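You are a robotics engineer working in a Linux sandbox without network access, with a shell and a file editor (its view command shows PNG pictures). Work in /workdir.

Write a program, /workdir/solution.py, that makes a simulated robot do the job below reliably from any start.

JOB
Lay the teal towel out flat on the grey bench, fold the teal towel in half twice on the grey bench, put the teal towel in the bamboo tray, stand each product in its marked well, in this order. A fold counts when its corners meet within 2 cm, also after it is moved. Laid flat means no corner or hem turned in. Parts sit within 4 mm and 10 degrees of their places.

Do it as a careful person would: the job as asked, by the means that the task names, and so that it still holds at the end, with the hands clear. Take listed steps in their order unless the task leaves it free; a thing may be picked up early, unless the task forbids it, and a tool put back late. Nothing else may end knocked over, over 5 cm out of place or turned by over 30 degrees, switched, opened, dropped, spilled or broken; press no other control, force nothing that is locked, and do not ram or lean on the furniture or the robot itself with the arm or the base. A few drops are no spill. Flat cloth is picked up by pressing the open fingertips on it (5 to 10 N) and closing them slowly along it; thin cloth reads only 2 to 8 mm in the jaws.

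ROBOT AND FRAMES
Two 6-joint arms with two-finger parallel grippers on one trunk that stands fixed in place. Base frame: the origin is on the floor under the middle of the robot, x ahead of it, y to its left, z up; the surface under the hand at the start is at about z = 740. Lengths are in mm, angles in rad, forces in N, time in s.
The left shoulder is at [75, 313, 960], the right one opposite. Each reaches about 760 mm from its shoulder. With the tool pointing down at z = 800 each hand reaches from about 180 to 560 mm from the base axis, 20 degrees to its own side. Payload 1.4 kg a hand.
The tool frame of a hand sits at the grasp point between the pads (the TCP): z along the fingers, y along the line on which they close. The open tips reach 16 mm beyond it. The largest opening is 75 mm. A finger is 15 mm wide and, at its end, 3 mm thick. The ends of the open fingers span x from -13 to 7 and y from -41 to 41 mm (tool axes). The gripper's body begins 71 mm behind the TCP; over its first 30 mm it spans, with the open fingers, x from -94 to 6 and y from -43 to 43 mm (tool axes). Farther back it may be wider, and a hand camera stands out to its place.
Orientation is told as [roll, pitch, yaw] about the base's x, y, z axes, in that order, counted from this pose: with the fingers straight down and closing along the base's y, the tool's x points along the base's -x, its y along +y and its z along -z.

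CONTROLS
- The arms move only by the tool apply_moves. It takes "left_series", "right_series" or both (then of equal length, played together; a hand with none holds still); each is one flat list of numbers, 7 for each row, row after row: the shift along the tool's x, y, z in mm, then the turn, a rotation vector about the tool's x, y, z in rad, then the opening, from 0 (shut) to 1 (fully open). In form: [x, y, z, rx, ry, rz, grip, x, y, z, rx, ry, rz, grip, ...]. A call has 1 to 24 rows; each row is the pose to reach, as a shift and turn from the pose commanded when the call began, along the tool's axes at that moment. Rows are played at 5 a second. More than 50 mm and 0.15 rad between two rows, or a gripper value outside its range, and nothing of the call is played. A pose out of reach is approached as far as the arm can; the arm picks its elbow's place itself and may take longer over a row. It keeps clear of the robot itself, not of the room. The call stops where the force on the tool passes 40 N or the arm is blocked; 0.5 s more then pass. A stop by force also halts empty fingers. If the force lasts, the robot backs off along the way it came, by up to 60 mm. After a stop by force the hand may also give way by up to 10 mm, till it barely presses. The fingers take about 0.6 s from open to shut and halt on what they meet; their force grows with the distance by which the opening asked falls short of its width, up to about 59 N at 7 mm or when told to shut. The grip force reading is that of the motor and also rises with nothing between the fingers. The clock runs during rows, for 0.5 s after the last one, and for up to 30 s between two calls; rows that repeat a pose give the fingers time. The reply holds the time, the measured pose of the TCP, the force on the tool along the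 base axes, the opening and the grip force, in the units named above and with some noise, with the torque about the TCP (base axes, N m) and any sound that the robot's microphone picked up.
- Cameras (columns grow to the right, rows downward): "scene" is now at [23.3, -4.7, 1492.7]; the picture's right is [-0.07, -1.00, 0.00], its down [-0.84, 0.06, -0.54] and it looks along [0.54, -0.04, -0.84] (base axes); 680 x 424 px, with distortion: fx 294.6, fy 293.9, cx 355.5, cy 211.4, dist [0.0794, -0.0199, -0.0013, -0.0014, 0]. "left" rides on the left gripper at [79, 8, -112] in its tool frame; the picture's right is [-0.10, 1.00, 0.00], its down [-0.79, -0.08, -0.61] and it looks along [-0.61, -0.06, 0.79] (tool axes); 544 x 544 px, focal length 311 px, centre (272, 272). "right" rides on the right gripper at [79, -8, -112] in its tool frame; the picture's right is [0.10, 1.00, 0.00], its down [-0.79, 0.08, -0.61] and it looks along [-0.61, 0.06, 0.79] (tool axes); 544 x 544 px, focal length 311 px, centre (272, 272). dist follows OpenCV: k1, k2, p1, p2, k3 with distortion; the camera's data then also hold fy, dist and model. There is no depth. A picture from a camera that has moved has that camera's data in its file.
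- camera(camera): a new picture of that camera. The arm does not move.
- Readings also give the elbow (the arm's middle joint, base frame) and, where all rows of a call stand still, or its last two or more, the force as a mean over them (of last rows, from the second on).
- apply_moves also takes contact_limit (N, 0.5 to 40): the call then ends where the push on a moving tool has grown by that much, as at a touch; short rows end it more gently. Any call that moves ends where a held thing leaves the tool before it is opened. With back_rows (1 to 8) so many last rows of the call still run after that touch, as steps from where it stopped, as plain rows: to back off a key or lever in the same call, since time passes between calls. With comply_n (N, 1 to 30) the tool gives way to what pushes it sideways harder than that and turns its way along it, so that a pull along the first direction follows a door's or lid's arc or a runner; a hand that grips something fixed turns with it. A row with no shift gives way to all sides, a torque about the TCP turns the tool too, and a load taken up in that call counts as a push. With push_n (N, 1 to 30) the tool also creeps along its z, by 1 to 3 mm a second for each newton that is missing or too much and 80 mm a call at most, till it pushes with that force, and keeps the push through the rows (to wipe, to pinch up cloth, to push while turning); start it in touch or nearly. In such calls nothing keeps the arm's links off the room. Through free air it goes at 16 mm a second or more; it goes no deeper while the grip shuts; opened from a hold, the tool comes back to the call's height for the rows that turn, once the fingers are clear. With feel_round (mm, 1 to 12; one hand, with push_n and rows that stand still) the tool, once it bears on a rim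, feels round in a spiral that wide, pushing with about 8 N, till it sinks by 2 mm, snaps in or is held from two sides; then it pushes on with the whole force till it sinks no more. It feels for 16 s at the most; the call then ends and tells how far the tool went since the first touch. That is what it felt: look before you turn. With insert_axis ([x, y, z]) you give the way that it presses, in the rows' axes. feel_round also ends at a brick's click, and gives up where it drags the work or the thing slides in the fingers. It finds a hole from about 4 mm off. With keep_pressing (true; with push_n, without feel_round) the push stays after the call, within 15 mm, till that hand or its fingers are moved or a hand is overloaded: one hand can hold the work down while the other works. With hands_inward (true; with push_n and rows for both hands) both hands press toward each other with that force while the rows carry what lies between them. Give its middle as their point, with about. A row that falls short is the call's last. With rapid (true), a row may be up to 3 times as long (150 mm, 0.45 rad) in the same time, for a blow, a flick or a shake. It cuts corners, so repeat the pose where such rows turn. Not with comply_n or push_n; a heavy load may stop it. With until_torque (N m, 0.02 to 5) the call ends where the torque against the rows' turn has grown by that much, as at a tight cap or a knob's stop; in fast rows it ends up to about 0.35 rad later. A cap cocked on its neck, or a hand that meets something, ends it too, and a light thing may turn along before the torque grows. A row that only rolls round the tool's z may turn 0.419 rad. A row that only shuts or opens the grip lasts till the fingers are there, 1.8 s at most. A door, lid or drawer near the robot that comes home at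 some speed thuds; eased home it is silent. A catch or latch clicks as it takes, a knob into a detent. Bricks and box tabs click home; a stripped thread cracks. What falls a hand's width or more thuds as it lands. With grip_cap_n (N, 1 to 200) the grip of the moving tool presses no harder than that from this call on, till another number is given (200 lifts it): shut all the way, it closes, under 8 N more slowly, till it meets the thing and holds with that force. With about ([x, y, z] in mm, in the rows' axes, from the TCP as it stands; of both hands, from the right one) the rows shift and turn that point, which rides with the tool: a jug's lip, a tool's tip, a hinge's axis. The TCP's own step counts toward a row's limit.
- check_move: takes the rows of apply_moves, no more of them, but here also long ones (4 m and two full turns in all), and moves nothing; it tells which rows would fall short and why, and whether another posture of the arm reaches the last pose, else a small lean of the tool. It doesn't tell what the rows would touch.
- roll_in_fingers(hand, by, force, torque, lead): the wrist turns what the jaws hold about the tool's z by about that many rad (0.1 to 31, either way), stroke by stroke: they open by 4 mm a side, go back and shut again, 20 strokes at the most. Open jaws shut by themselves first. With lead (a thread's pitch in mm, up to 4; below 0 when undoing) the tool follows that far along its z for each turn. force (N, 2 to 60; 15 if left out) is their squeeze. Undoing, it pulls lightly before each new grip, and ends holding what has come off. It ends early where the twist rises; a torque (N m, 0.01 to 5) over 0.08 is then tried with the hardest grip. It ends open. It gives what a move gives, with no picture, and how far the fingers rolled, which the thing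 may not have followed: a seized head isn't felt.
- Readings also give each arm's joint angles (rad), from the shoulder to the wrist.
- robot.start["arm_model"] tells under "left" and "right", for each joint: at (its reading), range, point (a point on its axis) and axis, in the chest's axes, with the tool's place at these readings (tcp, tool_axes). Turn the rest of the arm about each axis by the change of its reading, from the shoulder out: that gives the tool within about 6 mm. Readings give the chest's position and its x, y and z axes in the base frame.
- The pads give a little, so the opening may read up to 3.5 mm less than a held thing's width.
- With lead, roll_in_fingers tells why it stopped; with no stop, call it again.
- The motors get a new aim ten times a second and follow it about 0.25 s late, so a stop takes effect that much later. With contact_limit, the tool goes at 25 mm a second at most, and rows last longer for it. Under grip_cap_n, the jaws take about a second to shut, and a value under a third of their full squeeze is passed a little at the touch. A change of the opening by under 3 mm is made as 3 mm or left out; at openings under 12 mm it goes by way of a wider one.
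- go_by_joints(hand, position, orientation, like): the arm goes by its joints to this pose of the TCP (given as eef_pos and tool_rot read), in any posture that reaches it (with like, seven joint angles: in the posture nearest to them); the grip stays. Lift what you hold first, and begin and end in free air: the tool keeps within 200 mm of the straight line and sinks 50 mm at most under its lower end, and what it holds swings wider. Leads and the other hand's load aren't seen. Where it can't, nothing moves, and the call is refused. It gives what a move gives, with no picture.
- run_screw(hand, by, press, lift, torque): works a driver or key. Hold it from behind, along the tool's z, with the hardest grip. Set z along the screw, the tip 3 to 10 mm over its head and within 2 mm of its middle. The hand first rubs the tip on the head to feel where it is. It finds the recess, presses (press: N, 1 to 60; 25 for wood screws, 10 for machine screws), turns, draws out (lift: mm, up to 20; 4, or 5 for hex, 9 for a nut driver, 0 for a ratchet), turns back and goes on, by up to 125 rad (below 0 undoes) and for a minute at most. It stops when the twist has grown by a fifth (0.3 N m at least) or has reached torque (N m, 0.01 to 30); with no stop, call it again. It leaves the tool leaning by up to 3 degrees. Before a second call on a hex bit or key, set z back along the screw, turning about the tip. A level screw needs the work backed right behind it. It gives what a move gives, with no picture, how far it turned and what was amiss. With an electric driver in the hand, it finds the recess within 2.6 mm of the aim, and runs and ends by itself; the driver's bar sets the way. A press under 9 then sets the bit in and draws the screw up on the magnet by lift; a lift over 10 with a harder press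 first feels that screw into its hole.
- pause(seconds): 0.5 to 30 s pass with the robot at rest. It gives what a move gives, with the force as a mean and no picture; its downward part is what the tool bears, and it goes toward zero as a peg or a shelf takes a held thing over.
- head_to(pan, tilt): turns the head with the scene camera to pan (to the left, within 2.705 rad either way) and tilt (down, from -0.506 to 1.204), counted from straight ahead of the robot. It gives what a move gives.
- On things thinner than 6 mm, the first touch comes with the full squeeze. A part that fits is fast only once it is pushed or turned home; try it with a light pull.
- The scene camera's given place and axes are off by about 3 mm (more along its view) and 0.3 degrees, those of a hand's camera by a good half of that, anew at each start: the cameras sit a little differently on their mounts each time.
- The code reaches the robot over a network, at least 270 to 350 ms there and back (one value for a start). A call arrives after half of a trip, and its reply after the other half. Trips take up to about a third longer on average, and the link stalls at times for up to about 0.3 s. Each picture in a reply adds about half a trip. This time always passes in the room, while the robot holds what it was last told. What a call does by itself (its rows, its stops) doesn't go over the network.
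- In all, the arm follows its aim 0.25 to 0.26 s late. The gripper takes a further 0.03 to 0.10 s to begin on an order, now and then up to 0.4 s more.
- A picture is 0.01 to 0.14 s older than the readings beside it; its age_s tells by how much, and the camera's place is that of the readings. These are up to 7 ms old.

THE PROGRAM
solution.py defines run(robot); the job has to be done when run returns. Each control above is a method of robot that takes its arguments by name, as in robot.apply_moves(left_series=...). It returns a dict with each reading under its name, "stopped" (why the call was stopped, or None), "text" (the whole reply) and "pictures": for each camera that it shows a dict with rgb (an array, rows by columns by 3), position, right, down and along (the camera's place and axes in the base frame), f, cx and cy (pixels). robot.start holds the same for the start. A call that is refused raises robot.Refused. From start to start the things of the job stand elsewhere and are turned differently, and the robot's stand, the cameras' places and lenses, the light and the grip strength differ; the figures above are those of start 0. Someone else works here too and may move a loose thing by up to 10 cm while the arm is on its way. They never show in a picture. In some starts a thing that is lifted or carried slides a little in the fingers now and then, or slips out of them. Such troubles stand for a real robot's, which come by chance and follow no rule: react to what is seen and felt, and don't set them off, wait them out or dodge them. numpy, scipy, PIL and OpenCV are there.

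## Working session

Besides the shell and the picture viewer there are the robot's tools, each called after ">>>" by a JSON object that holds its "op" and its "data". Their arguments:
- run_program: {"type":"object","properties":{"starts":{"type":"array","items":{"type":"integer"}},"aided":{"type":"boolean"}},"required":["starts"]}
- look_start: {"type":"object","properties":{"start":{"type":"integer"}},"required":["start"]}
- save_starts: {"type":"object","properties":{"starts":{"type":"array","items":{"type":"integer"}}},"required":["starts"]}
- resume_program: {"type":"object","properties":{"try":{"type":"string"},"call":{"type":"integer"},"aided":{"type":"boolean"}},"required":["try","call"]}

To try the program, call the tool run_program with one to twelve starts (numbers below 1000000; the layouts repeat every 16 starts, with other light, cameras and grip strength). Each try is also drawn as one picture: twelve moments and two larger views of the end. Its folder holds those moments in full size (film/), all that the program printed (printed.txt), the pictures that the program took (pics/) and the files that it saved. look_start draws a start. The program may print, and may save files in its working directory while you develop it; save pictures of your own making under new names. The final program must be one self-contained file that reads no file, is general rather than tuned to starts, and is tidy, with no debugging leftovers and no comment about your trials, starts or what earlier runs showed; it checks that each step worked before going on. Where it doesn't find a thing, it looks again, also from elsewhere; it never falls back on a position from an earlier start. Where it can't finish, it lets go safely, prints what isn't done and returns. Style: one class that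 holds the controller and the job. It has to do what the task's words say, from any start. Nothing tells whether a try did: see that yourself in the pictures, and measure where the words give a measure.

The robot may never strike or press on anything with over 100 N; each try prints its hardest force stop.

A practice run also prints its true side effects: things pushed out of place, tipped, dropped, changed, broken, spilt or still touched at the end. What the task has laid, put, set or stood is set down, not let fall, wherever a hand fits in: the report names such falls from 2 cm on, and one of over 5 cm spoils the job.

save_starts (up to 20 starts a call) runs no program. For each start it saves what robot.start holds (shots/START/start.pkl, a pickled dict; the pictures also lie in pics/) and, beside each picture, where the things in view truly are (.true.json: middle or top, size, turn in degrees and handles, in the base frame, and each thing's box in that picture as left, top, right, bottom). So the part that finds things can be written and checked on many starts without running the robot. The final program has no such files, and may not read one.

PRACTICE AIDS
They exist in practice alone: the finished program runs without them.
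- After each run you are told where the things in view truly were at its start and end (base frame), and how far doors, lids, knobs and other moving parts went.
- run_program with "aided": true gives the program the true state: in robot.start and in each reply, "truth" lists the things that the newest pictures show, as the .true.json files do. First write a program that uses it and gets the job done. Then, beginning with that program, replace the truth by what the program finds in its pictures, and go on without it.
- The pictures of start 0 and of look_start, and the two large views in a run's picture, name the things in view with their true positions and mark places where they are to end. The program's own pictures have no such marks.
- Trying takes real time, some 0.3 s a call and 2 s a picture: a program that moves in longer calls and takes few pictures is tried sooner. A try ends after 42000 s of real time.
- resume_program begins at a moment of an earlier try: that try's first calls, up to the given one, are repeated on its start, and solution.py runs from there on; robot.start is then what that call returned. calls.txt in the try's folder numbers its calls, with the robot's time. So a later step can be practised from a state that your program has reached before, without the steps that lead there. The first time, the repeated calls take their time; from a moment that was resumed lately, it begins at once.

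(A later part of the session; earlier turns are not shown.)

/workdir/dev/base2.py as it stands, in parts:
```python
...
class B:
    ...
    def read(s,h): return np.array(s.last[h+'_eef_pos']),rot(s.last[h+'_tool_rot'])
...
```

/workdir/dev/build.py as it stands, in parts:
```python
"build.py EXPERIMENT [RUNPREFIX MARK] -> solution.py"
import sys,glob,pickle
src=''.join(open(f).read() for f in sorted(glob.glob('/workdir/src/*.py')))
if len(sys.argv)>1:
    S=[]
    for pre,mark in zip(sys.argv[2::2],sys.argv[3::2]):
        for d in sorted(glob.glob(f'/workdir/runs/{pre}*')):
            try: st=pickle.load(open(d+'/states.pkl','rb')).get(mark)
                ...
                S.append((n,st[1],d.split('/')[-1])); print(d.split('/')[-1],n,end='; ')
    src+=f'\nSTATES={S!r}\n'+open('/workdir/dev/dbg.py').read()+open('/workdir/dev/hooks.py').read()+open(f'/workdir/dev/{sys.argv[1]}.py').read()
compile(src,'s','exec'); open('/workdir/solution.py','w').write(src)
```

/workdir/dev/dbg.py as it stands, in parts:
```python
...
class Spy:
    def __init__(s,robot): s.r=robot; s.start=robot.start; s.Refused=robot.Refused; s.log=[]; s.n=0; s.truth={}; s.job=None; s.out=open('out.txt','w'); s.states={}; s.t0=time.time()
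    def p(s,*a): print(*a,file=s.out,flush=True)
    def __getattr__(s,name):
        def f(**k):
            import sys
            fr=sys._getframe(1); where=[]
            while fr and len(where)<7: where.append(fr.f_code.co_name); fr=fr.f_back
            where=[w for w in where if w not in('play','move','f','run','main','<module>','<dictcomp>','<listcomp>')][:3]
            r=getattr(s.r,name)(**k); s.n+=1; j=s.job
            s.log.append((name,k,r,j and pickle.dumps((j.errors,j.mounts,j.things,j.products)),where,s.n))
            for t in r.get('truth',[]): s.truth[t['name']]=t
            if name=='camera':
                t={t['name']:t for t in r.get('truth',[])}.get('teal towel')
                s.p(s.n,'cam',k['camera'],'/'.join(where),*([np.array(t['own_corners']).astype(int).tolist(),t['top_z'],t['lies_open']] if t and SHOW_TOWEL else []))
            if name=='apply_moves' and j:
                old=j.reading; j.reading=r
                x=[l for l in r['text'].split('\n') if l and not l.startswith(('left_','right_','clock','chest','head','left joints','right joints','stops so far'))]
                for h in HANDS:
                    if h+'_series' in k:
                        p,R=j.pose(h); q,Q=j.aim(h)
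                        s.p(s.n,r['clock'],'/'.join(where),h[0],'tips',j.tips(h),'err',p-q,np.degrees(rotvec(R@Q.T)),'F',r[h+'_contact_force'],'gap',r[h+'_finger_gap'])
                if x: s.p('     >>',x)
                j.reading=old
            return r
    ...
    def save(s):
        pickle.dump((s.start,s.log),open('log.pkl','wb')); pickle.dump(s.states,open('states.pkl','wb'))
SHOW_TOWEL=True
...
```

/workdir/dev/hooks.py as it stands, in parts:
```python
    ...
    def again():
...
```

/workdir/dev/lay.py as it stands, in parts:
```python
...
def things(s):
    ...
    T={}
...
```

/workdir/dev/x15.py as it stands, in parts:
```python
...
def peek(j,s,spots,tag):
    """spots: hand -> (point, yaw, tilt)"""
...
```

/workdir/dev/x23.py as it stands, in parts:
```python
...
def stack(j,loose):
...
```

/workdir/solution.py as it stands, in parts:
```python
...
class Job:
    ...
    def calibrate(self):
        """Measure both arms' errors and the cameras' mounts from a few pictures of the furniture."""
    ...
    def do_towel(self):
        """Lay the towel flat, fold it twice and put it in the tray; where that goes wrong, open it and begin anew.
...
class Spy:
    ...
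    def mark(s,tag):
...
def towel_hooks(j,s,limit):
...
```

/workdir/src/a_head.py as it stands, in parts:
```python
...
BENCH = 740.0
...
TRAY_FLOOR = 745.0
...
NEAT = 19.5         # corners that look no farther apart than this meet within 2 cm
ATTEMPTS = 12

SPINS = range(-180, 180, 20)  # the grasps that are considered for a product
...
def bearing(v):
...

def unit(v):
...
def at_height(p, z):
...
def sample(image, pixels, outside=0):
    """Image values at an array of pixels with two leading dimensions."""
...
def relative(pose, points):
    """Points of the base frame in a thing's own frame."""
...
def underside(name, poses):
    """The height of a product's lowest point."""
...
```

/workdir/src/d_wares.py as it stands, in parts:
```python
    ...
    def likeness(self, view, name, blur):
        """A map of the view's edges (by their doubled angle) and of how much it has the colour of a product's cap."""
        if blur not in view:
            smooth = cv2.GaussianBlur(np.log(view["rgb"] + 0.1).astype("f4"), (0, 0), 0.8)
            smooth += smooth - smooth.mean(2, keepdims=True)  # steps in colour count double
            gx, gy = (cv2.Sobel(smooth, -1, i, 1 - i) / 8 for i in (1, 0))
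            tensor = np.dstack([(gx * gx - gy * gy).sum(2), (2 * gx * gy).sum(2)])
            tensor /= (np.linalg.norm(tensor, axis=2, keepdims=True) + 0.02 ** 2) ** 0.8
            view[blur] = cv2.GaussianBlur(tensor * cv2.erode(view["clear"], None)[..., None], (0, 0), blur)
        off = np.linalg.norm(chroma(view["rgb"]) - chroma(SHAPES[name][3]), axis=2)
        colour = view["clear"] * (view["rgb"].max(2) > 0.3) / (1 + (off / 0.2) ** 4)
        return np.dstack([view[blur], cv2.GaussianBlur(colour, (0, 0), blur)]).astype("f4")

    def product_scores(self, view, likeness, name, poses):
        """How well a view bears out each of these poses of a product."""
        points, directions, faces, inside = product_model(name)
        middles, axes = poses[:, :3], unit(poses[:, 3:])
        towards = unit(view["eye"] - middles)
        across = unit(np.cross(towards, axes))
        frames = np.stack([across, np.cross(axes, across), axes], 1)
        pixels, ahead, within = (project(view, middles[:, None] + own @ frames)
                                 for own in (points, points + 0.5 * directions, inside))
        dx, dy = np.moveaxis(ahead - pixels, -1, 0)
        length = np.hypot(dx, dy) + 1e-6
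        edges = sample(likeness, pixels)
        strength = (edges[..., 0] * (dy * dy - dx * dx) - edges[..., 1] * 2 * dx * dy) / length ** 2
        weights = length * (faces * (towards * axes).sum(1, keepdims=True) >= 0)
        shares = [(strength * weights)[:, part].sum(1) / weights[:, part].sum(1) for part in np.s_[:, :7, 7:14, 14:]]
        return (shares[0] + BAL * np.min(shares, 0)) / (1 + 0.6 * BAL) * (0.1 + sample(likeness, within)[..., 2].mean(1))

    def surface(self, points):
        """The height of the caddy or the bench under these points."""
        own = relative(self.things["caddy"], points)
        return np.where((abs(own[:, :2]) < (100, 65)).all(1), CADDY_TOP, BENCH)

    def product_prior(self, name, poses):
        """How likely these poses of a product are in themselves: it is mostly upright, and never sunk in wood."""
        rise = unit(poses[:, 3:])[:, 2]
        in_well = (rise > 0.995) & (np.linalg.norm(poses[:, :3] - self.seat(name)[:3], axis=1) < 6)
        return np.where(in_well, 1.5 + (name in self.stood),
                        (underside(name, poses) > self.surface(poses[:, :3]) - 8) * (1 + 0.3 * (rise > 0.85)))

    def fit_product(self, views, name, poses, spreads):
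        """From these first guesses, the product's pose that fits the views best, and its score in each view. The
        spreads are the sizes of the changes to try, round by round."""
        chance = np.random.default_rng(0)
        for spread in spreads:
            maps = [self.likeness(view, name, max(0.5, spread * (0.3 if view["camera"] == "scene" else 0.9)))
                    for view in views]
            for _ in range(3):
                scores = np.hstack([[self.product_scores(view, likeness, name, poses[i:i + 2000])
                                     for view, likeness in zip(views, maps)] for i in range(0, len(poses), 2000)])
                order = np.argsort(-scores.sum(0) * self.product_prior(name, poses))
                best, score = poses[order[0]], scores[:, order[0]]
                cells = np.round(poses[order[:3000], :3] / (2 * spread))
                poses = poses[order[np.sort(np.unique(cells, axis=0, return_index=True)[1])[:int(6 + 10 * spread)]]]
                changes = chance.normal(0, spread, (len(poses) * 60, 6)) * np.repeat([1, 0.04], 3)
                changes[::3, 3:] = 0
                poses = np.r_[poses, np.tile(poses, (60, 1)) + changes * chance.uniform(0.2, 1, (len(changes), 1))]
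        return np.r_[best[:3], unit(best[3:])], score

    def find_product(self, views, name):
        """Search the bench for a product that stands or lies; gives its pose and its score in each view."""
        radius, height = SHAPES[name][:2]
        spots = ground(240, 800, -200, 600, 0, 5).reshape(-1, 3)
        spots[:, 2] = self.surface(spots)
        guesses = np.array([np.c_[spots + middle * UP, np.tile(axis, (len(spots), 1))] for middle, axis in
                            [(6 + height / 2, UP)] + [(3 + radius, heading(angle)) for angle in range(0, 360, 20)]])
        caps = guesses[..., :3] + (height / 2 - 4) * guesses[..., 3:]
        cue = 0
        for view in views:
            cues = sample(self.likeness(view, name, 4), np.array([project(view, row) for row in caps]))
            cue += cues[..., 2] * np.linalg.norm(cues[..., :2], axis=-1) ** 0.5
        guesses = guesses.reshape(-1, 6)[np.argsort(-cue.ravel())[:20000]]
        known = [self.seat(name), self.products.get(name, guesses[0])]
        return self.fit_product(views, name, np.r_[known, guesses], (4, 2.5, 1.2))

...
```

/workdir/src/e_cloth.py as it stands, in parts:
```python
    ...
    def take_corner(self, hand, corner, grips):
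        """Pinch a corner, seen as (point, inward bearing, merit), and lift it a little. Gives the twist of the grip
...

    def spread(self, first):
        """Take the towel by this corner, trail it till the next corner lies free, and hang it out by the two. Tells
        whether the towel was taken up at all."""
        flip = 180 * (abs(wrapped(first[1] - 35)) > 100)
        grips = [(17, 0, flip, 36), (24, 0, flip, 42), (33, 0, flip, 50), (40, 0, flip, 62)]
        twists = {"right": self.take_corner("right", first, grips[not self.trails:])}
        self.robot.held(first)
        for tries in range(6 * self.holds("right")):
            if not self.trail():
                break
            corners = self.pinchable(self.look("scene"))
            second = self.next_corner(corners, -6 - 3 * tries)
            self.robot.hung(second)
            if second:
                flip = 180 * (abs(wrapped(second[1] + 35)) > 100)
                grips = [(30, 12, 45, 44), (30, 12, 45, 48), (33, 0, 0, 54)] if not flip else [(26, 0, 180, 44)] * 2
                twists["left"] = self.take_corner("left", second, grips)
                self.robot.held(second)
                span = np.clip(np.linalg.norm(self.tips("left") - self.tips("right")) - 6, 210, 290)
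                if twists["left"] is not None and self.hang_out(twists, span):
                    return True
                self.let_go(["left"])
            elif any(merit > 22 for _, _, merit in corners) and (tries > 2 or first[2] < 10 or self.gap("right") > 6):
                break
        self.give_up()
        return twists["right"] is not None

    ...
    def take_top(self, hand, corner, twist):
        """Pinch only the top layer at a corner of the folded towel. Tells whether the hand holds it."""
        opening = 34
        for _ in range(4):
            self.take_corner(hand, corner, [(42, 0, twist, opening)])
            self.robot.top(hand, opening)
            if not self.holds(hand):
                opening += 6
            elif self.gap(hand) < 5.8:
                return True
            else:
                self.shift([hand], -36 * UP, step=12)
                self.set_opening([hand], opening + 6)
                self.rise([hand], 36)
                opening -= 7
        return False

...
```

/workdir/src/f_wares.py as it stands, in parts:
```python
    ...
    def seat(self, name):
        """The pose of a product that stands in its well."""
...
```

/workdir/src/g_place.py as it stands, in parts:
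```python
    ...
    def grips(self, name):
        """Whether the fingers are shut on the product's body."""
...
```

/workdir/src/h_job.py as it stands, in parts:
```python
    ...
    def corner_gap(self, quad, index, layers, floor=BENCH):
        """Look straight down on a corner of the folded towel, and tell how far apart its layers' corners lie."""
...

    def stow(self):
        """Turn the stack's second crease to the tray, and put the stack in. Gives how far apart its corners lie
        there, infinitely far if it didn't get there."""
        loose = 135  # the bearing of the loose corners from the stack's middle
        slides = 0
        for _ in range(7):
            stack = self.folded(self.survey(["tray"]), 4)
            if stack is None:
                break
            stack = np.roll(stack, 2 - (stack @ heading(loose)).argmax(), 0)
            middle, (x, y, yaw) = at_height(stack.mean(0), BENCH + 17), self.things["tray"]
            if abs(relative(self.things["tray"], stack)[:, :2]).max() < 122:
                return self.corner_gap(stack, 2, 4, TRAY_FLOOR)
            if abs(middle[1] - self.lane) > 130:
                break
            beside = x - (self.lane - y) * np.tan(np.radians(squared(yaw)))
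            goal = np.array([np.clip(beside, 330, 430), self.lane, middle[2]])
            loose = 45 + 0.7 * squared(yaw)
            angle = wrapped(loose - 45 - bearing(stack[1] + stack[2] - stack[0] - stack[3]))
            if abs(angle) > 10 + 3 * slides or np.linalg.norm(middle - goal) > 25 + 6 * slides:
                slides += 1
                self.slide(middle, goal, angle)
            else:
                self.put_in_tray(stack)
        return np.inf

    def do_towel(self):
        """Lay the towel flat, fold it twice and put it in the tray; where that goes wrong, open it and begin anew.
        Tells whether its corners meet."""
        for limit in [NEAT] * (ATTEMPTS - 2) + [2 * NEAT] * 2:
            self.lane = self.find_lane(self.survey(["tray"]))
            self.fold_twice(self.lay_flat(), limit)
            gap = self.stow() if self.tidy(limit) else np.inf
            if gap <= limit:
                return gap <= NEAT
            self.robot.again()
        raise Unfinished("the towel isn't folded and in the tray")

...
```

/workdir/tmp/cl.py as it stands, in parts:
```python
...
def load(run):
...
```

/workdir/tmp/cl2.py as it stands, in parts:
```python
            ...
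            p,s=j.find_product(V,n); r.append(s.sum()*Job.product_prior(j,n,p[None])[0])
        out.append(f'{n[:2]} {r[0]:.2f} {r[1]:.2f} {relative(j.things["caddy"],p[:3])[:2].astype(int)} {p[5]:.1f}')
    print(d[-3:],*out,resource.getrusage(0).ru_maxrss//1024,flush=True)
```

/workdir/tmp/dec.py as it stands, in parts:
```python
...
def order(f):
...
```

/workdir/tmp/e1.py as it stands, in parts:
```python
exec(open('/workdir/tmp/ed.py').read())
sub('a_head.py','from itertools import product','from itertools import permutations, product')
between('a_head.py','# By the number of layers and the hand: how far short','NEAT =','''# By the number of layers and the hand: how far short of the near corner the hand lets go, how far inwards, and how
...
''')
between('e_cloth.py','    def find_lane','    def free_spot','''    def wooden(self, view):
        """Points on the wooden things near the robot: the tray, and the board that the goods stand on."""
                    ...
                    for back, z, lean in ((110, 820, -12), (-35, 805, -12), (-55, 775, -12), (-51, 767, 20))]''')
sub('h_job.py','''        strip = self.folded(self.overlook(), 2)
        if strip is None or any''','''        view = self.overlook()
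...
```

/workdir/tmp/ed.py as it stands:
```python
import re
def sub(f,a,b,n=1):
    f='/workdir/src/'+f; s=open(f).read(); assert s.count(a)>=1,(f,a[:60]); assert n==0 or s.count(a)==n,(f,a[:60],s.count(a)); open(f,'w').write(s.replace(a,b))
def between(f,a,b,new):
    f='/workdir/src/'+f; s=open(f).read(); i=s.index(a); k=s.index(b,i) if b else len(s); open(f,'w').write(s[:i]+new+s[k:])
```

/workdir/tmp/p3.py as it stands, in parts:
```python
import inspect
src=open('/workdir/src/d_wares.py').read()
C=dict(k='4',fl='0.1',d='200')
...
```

```bash
cd /workdir; cat > tmp/e.py <<'EOF'
exec(open('/workdir/tmp/ed.py').read())
sub('d_wares.py','''        if blur not in view:
''','''        if "edges" not in view:
''')
sub('d_wares.py','''            view[blur] = cv2.GaussianBlur(tensor * cv2.erode(view["clear"], None)[..., None], (0, 0), blur)
''','''            view["edges"] = tensor * cv2.erode(view["clear"], None)[..., None]
''')
sub('d_wares.py','''        return np.dstack([view[blur], cv2.GaussianBlur(colour, (0, 0), blur)]).astype("f4")''','''        return cv2.GaussianBlur(np.dstack([view["edges"], colour]).astype("f4"), (0, 0), blur)''')
sub('d_wares.py','''        guesses = guesses.reshape(-1, 6)[np.argsort(-cue.ravel())[:20000]]
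''','''        order = np.argsort(-cue)
        guesses = np.concatenate([own[order[i, :800 if i else 6000]] for i, own in enumerate(guesses)])
''')
between('d_wares.py','''        """How likely these poses''','''    def fit_product''','''        """How much a fit counts at these poses of a product: it is mostly upright and never sunk in wood, and the
        caddy's many edges can pass for it."""
        rise = unit(poses[:, 3:])[:, 2]
        in_well = (rise > 0.995) & (np.linalg.norm(poses[:, :3] - self.seat(name)[:3], axis=1) < 6)
        by_caddy = (abs(relative(self.things["caddy"], poses[:, :3])[:, :2]) < (122, 87)).all(1)
        loose = (underside(name, poses) > self.surface(poses[:, :3]) - 8) * (1 + 0.3 * (rise > 0.85) - 0.35 * by_caddy)
        return np.where(in_well, 1.5 + (name in self.stood), loose)

''')
s=open('/workdir/dev/dbg.py').read()
s=s.replace("s.log=[];","s.log=open('log.tmp','wb');").replace("s.log.append((name,k,r,j and pickle.dumps((j.errors,j.mounts,j.things,j.products)),where,s.n))","pickle.dump((name,k,r,j and pickle.dumps((j.errors,j.mounts,j.things,j.products)),where,s.n),s.log)")
s=s.replace("        pickle.dump((s.start,s.log),open('log.pkl','wb'));","""        s.log.close(); f=open('log.tmp','rb'); L=[]
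        while f.peek(1): L.append(pickle.load(f))
        open('log.tmp','wb').close()
        pickle.dump((s.start,L),open('log.pkl','wb'));""")
open('/workdir/dev/dbg.py','w').write(s)
EOF
python3 tmp/e.py 2>&1 | tail -1; sed -i 's/ {relative(j.things\["caddy"\],p\[:3\])\[:2\].astype(int)} {p\[5\]:.1f}//' tmp/cl2.py; A="cleanser,toner,serum,mask,cream,eye gel"
(OMP_NUM_THREADS=1 python3 tmp/cl2.py 0 "$A" > tmp/o0.txt 2>&1 & OMP_NUM_THREADS=1 python3 tmp/cl2.py 1.5 "$A" > tmp/o1.txt 2>&1; wait); cat tmp/o0.txt tmp/o1.txt
```

```text
198 cl 1.69 0.87 to 2.08 0.51 se 1.52 0.49 ma 1.91 0.30 cr 2.33 0.25 ey 2.59 0.38 257
199 cl 1.70 0.91 to 2.31 0.50 se 1.37 0.62 ma 1.76 0.27 cr 2.14 0.35 ey 2.29 0.48 283
200 cl 1.69 0.90 to 2.14 0.42 se 1.46 0.28 ma 1.50 0.21 cr 1.99 0.22 ey 2.27 0.56 289
201 cl 1.55 0.96 to 1.94 0.53 se 1.23 0.43 ma 1.69 0.43 cr 2.21 0.24 ey 2.28 0.22 289
202 cl 1.17 0.92 to 2.08 0.43 se 0.40 0.34 ma 2.25 0.25 cr 1.87 0.22 ey 2.24 0.41 302
203 cl 2.02 0.94 to 2.48 0.52 se 1.19 0.47 ma 1.72 0.30 cr 2.51 0.33 ey 2.46 0.25 302
204 cl 1.87 0.86 to 2.39 0.47 se 1.49 0.52 ma 1.55 0.22 cr 1.98 0.24 ey 2.27 0.23 302
205 cl 1.59 0.80 to 2.23 0.36 se 1.41 0.50 ma 2.07 0.30 cr 1.36 0.33 ey 2.50 0.38 302
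206 cl 1.74 0.76 to 2.41 0.41 se 1.51 0.56 ma 1.65 0.33 cr 2.19 0.37 ey 2.41 0.31 302
207 cl 1.59 0.71 to 2.02 0.34 se 1.06 0.56 ma 2.15 0.23 cr 1.77 0.28 ey 2.20 0.28 302
208 cl 1.71 0.94 to 2.22 0.49 se 1.38 0.49 ma 1.67 0.26 cr 2.15 0.33 ey 2.31 0.29 302
198 cl 1.76 0.63 to 2.49 0.41 se 1.76 0.34 ma 2.46 0.22 cr 2.99 0.18 ey 3.23 0.40 257
199 cl 1.82 0.54 to 2.86 0.43 se 1.66 0.66 ma 2.16 0.24 cr 2.64 0.16 ey 2.86 0.44 284
200 cl 1.80 0.59 to 2.71 0.39 se 1.71 0.26 ma 1.91 0.18 cr 2.48 0.16 ey 2.83 0.53 287
201 cl 1.53 0.61 to 2.36 0.41 se 1.44 0.29 ma 2.13 0.22 cr 2.84 0.15 ey 2.81 0.35 287
202 cl 1.17 0.50 to 2.59 0.39 se 0.42 0.31 ma 2.93 0.19 cr 2.37 0.15 ey 2.75 0.43 300
203 cl 2.16 0.63 to 2.57 0.42 se 1.53 0.47 ma 2.18 0.19 cr 3.25 0.14 ey 3.07 0.24 300
204 cl 2.01 0.57 to 2.87 0.38 se 1.82 0.41 ma 1.92 0.26 cr 2.41 0.12 ey 2.87 0.34 300
205 cl 1.75 0.45 to 2.80 0.40 se 1.62 0.46 ma 2.46 0.33 cr 1.52 0.22 ey 3.11 0.43 300
206 cl 1.89 0.57 to 2.89 0.36 se 1.77 0.49 ma 2.04 0.36 cr 2.74 0.20 ey 3.01 0.33 300
207 cl 1.69 0.46 to 2.58 0.40 se 1.19 0.65 ma 2.78 0.23 cr 1.92 0.29 ey 2.72 0.29 300
208 cl 1.87 0.52 to 2.67 0.44 se 1.69 0.41 ma 2.08 0.25 cr 2.61 0.23 ey 2.88 0.23 300
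```

```bash
cd /workdir; cat > tmp/e.py <<'EOF'
exec(open('/workdir/tmp/ed.py').read())
between('d_wares.py','''        shares = [(strength * weights)''','''    def surface''','''        whole, *parts = ((strength * weights)[:, i].sum(1) / weights[:, i].sum(1) for i in np.s_[:, :7, 7:14, 14:])
        return (0.5 * whole + 0.8 * np.min(parts, 0)) * (0.1 + sample(likeness, within)[..., 2].mean(1))

''')
sub('d_wares.py','''"""How well a view bears out each of these poses of a product."""''','''"""How well a view bears out each of these poses of a product: both its sides, its ends and its cap's colour."""''')
sub('a_head.py','ATTEMPTS = 12\n','ATTEMPTS = 14\nPATIENCE = 3300     # s; after this time a towel that is folded less neatly goes into the tray as it is\n')
sub('e_cloth.py','''    def spread(self, first):
        """Take the towel by this corner, trail it till the next corner lies free, and hang it out by the two. Tells
        whether the towel was taken up at all."""''','''    def spread(self, first, stacked=False):
        """Take the towel by this corner, trail it till the next corner lies free, and hang it out by the two. Tells
        whether the towel was taken up at all."""''')
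sub('e_cloth.py','''        twists = {"right": self.take_corner("right", first, grips[not self.trails:])}
''','''        twists = {"right": flip if stacked and self.take_top("right", first, flip)
                  else self.take_corner("right", first, grips[not self.trails:])}
''')
sub('e_cloth.py','''        opening = 34
''','''        opening = 34 if corner[0][2] > BENCH + 18 else 38
''')
sub('h_job.py','''    def stow(self):
        """Turn the stack's second crease to the tray, and put the stack in. Gives how far apart its corners lie
        there, infinitely far if it didn't get there."""''','''    def stow(self, limit):
        """Turn the stack's second crease to the tray, and put the stack in. Gives how far apart its corners lie
        there, infinitely far if it didn't get there. If that is over the limit, the towel is spread out again."""''')
sub('h_job.py','''                return self.corner_gap(stack, 2, 4, TRAY_FLOOR)
''','''                gap = self.corner_gap(stack, 2, 4, TRAY_FLOOR)
                if gap > limit:
                    self.spread((at_height(stack[2], TRAY_FLOOR + 20), bearing(stack[0] - stack[2]), 10), stacked=True)
                return gap
''')
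sub('h_job.py','''        for limit in [NEAT] * (ATTEMPTS - 2) + [2 * NEAT] * 2:
''','''        for attempt in range(ATTEMPTS):
            limit = NEAT if attempt < ATTEMPTS - 2 and self.reading["clock"] < PATIENCE else 2 * NEAT
''')
sub('h_job.py','self.stow() if','self.stow(limit) if')
EOF
python3 tmp/e.py 2>&1 | tail -1; cat src/d_towel.py
```

```text
    # -------------------------------------------------------------- seeing the towel

    def towel_outline(self, view, z=CLOTH - 1, folded=False):
        """The towel's outline at height z, anticlockwise in steps of 1 mm, and which of it is in plain view."""
        light = cv2.GaussianBlur(view["rgb"], (0, 0), 0.7) ** 2
        grid = ground(160, 900, -680, 520, z, 1.0)
        pixels = project(view, grid)
        red, green, blue = np.moveaxis(sample(light, pixels), -1, 0)
        clear = sample(view["clear"], pixels) > 0.99
        teal, sheen = ((green > ratio * red + 0.01) & (blue > 0.53 * green) & (blue < 1.4 * green) & clear
                       for ratio in (1.75, 1.2 if folded else 1.75))
        teal = cv2.morphologyEx(teal.astype("u1"), cv2.MORPH_OPEN, np.ones((3, 3)))
        teal = cv2.morphologyEx(teal, cv2.MORPH_CLOSE, np.ones((41, 41))) & sheen  # cloth seen aslant looks pale
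        outlines = cv2.findContours(teal, cv2.RETR_EXTERNAL, cv2.CHAIN_APPROX_NONE)[0]
        if not outlines or max(map(cv2.contourArea, outlines)) < 400:
            return None, None
        cells = max(outlines, key=cv2.contourArea)[::-1, 0]
        plain = cv2.erode(clear.astype("u1"), np.ones((7, 7)))[cells[:, 1], cells[:, 0]]
        points = gaussian_filter1d(grid[cells[:, 1], cells[:, 0]], 1.5, axis=0, mode="wrap")
        run = np.r_[0, np.linalg.norm(np.diff(points, axis=0), axis=1).cumsum()]
        steps = np.arange(0, run[-1])
        return np.array([np.interp(steps, run, column) for column in points.T]).T, np.interp(steps, run, plain) > 0.5

    def towel_corners(self, view, z=CLOTH - 1, folded=False):
        """The outline's corners as (point, inward bearing, merit), the most like a free corner of the towel first."""
        outline, plain = self.towel_outline(view, z, folded)
        if outline is None:
            return []
        ahead, behind = (unit(np.roll(outline, n, 0) - outline) for n in (-18, 18))
        bend = np.degrees(np.arctan2(np.cross(ahead, behind)[:, 2], (ahead * behind).sum(1))) % 360
        corners = []
        for i in np.flatnonzero((bend == minimum_filter1d(bend, 25, mode="wrap")) & (bend < 140)):
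            sides, lengths = [], []
            for way in (1, -1):
                index = (i + way * np.arange(5, 70)) % len(outline)
                seen = outline[index[:np.r_[plain[index], False].argmin()]]
                if len(seen) >= 10:
                    middle = seen[:20].mean(0)
                    along = np.linalg.svd(seen[:20] - middle)[2][0]
                    along *= np.sign(along @ (middle - outline[i]))
                    sides.append((middle, along))
                    lengths.append(np.r_[abs(np.cross(along, seen - middle)[:, 2]) < 3, False].argmin())
            if len(sides) == 2:
                (a, u), (b, v) = sides
                angle = (bearing(v) - bearing(u)) % 360
                point = a + u * np.cross(b - a, v)[2] / np.cross(u, v)[2] if 30 < angle < 150 else outline[i]
                blunt = np.linalg.norm(outline - point, axis=1).min()
                merit = min(lengths) / 2 - 0.7 * max(0, abs(angle - 90) - 8) - 5 * max(0, blunt - 3)
                corners.append((point if blunt < 8 else outline[i], bearing(u) + angle / 2, merit))
        return sorted(corners, key=lambda corner: -corner[2])

    def towel_quad(self, view, layers=1):
        """The outline's four outermost points (near right, far right, far left, near left), the lengths of the
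        sides that start at them, and the outline's share of the open towel's area."""
        outline, _ = self.towel_outline(view, BENCH + 4 * min(layers, 3))
        if outline is None:
            raise Unfinished("the towel isn't to be seen")
        angle = squared(cv2.minAreaRect(outline[:, :2].astype("f4"))[2])
        quad = np.array([outline[(outline @ heading(angle + a)).argmax()] for a in (-135, -45, 45, 135)])
        sides = np.linalg.norm(quad - np.roll(quad, -1, 0), axis=1)
        return quad, sides, cv2.contourArea(outline[:, :2].astype("f4")) / TOWEL ** 2

    def towel_end(self, view, near, outward, across, height):
        """Where the towel's side, seen from beside it, ends in the outward direction; None if not near the point.
        The end is measured in a plane that faces the camera, so that its height matters little."""
        outline, plain = self.towel_outline(view, BENCH + 2, True)
        if outline is None:
            return None
        axes, origin = np.array([outward, across, UP]), at_height(near, BENCH)
        points, eye = (outline - origin) @ axes.T, axes @ (view["eye"] - origin)
        end = 0
        for window in (70, 32):
            side = points[abs(points[:, 0] - end + window) < window / 2, 1].min(initial=99)
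            sight = np.array([0, side - eye[1], height - eye[2]])
            profile = eye + (points - eye) * ((sight @ sight) / ((points - eye) @ sight))[:, None]
            reach = np.where(np.hypot(profile[:, 1] - side, profile[:, 2] - height) < 16, profile[:, 0], -999)
            end = reach.max()
        return near + end * outward + side * across if np.hypot(end, side) < 60 and plain[reach.argmax()] else None

    def corner_spread(self, view, quad, index):
        """How far apart the layers' corners look at one corner of the folded towel, from a view straight down on it:
        the widest distance among the outline's corners there and the corner of the top layer."""
        grid = ground(-100, 35, -100, 35, 0, 0.5)
        points = quad[index] + grid[..., :2] @ unit(quad[index] - quad[[index - 1, index - 3]])
        log = cv2.GaussianBlur(np.log(sample(view["rgb"], project(view, points)) + 0.03), (0, 0), 1.3)
        red, green, blue = np.moveaxis(log, -1, 0)
        teal = (green - red > 0.12) & (green - blue < 0.4) & (green - blue > -0.25)
        teal = cv2.morphologyEx(teal.astype("u1"), cv2.MORPH_OPEN, np.ones((3, 3)))
        if not teal[60:130, 60:130].any():
            return np.inf
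        gx, gy = (cv2.Sobel(green - cv2.GaussianBlur(green, (0, 0), 3), -1, i, 1 - i) for i in (1, 0))
        lines = np.linalg.norm(cv2.GaussianBlur(np.dstack([gx * gx - gy * gy, 2 * gx * gy]), (0, 0), 2), axis=2)
        plain = cv2.distanceTransform(teal & (lines < 9 * np.median(lines[teal > 0])), cv2.DIST_L2, 5) > 8.5
        faces, pieces = (cv2.connectedComponents(mask.astype("u1"))[1] for mask in (plain, teal))
        top, whole = (grid[labels == np.bincount(labels[60:130, 60:130].ravel(), minlength=2)[1:].argmax() + 1]
                      for labels in (faces, pieces))
        if not len(top):
            return np.inf
        ends = np.array([whole[(whole @ heading(angle)).argmax()] for angle in range(-5, 96, 5)])
        sharp = (np.linalg.norm(ends[2:] - ends[:-2], axis=1) < 4) & (ends[1:-1].min(1) > -50)
        corners = np.r_[ends[1:-1][sharp], [top[(top @ heading(45)).argmax()] + (5.5, 3.5, 0)]]
        return np.linalg.norm(corners[:, None] - corners, axis=2).max()
```

```bash
cd /workdir; cat > dev/x31.py <<'EOF'
def main(j,s):
    towel_hooks(j,s,720)
    j.calibrate(); s.mark('cal')
    while True:
        print(j.do_towel(),int(j.reading['clock']),end=' '); s.mark('stowed%d'%s.n)
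        if j.reading['clock']>600: break
        j.stow(-1)
EOF
rm -f runs/084*/log.pkl.bak; python3 dev/build.py x31 && tail -8 solution.py
```

```text
    s.p=guard
def main(j,s):
    towel_hooks(j,s,720)
    j.calibrate(); s.mark('cal')
    while True:
        print(j.do_towel(),int(j.reading['clock']),end=' '); s.mark('stowed%d'%s.n)
        if j.reading['clock']>600: break
        j.stow(-1)
```

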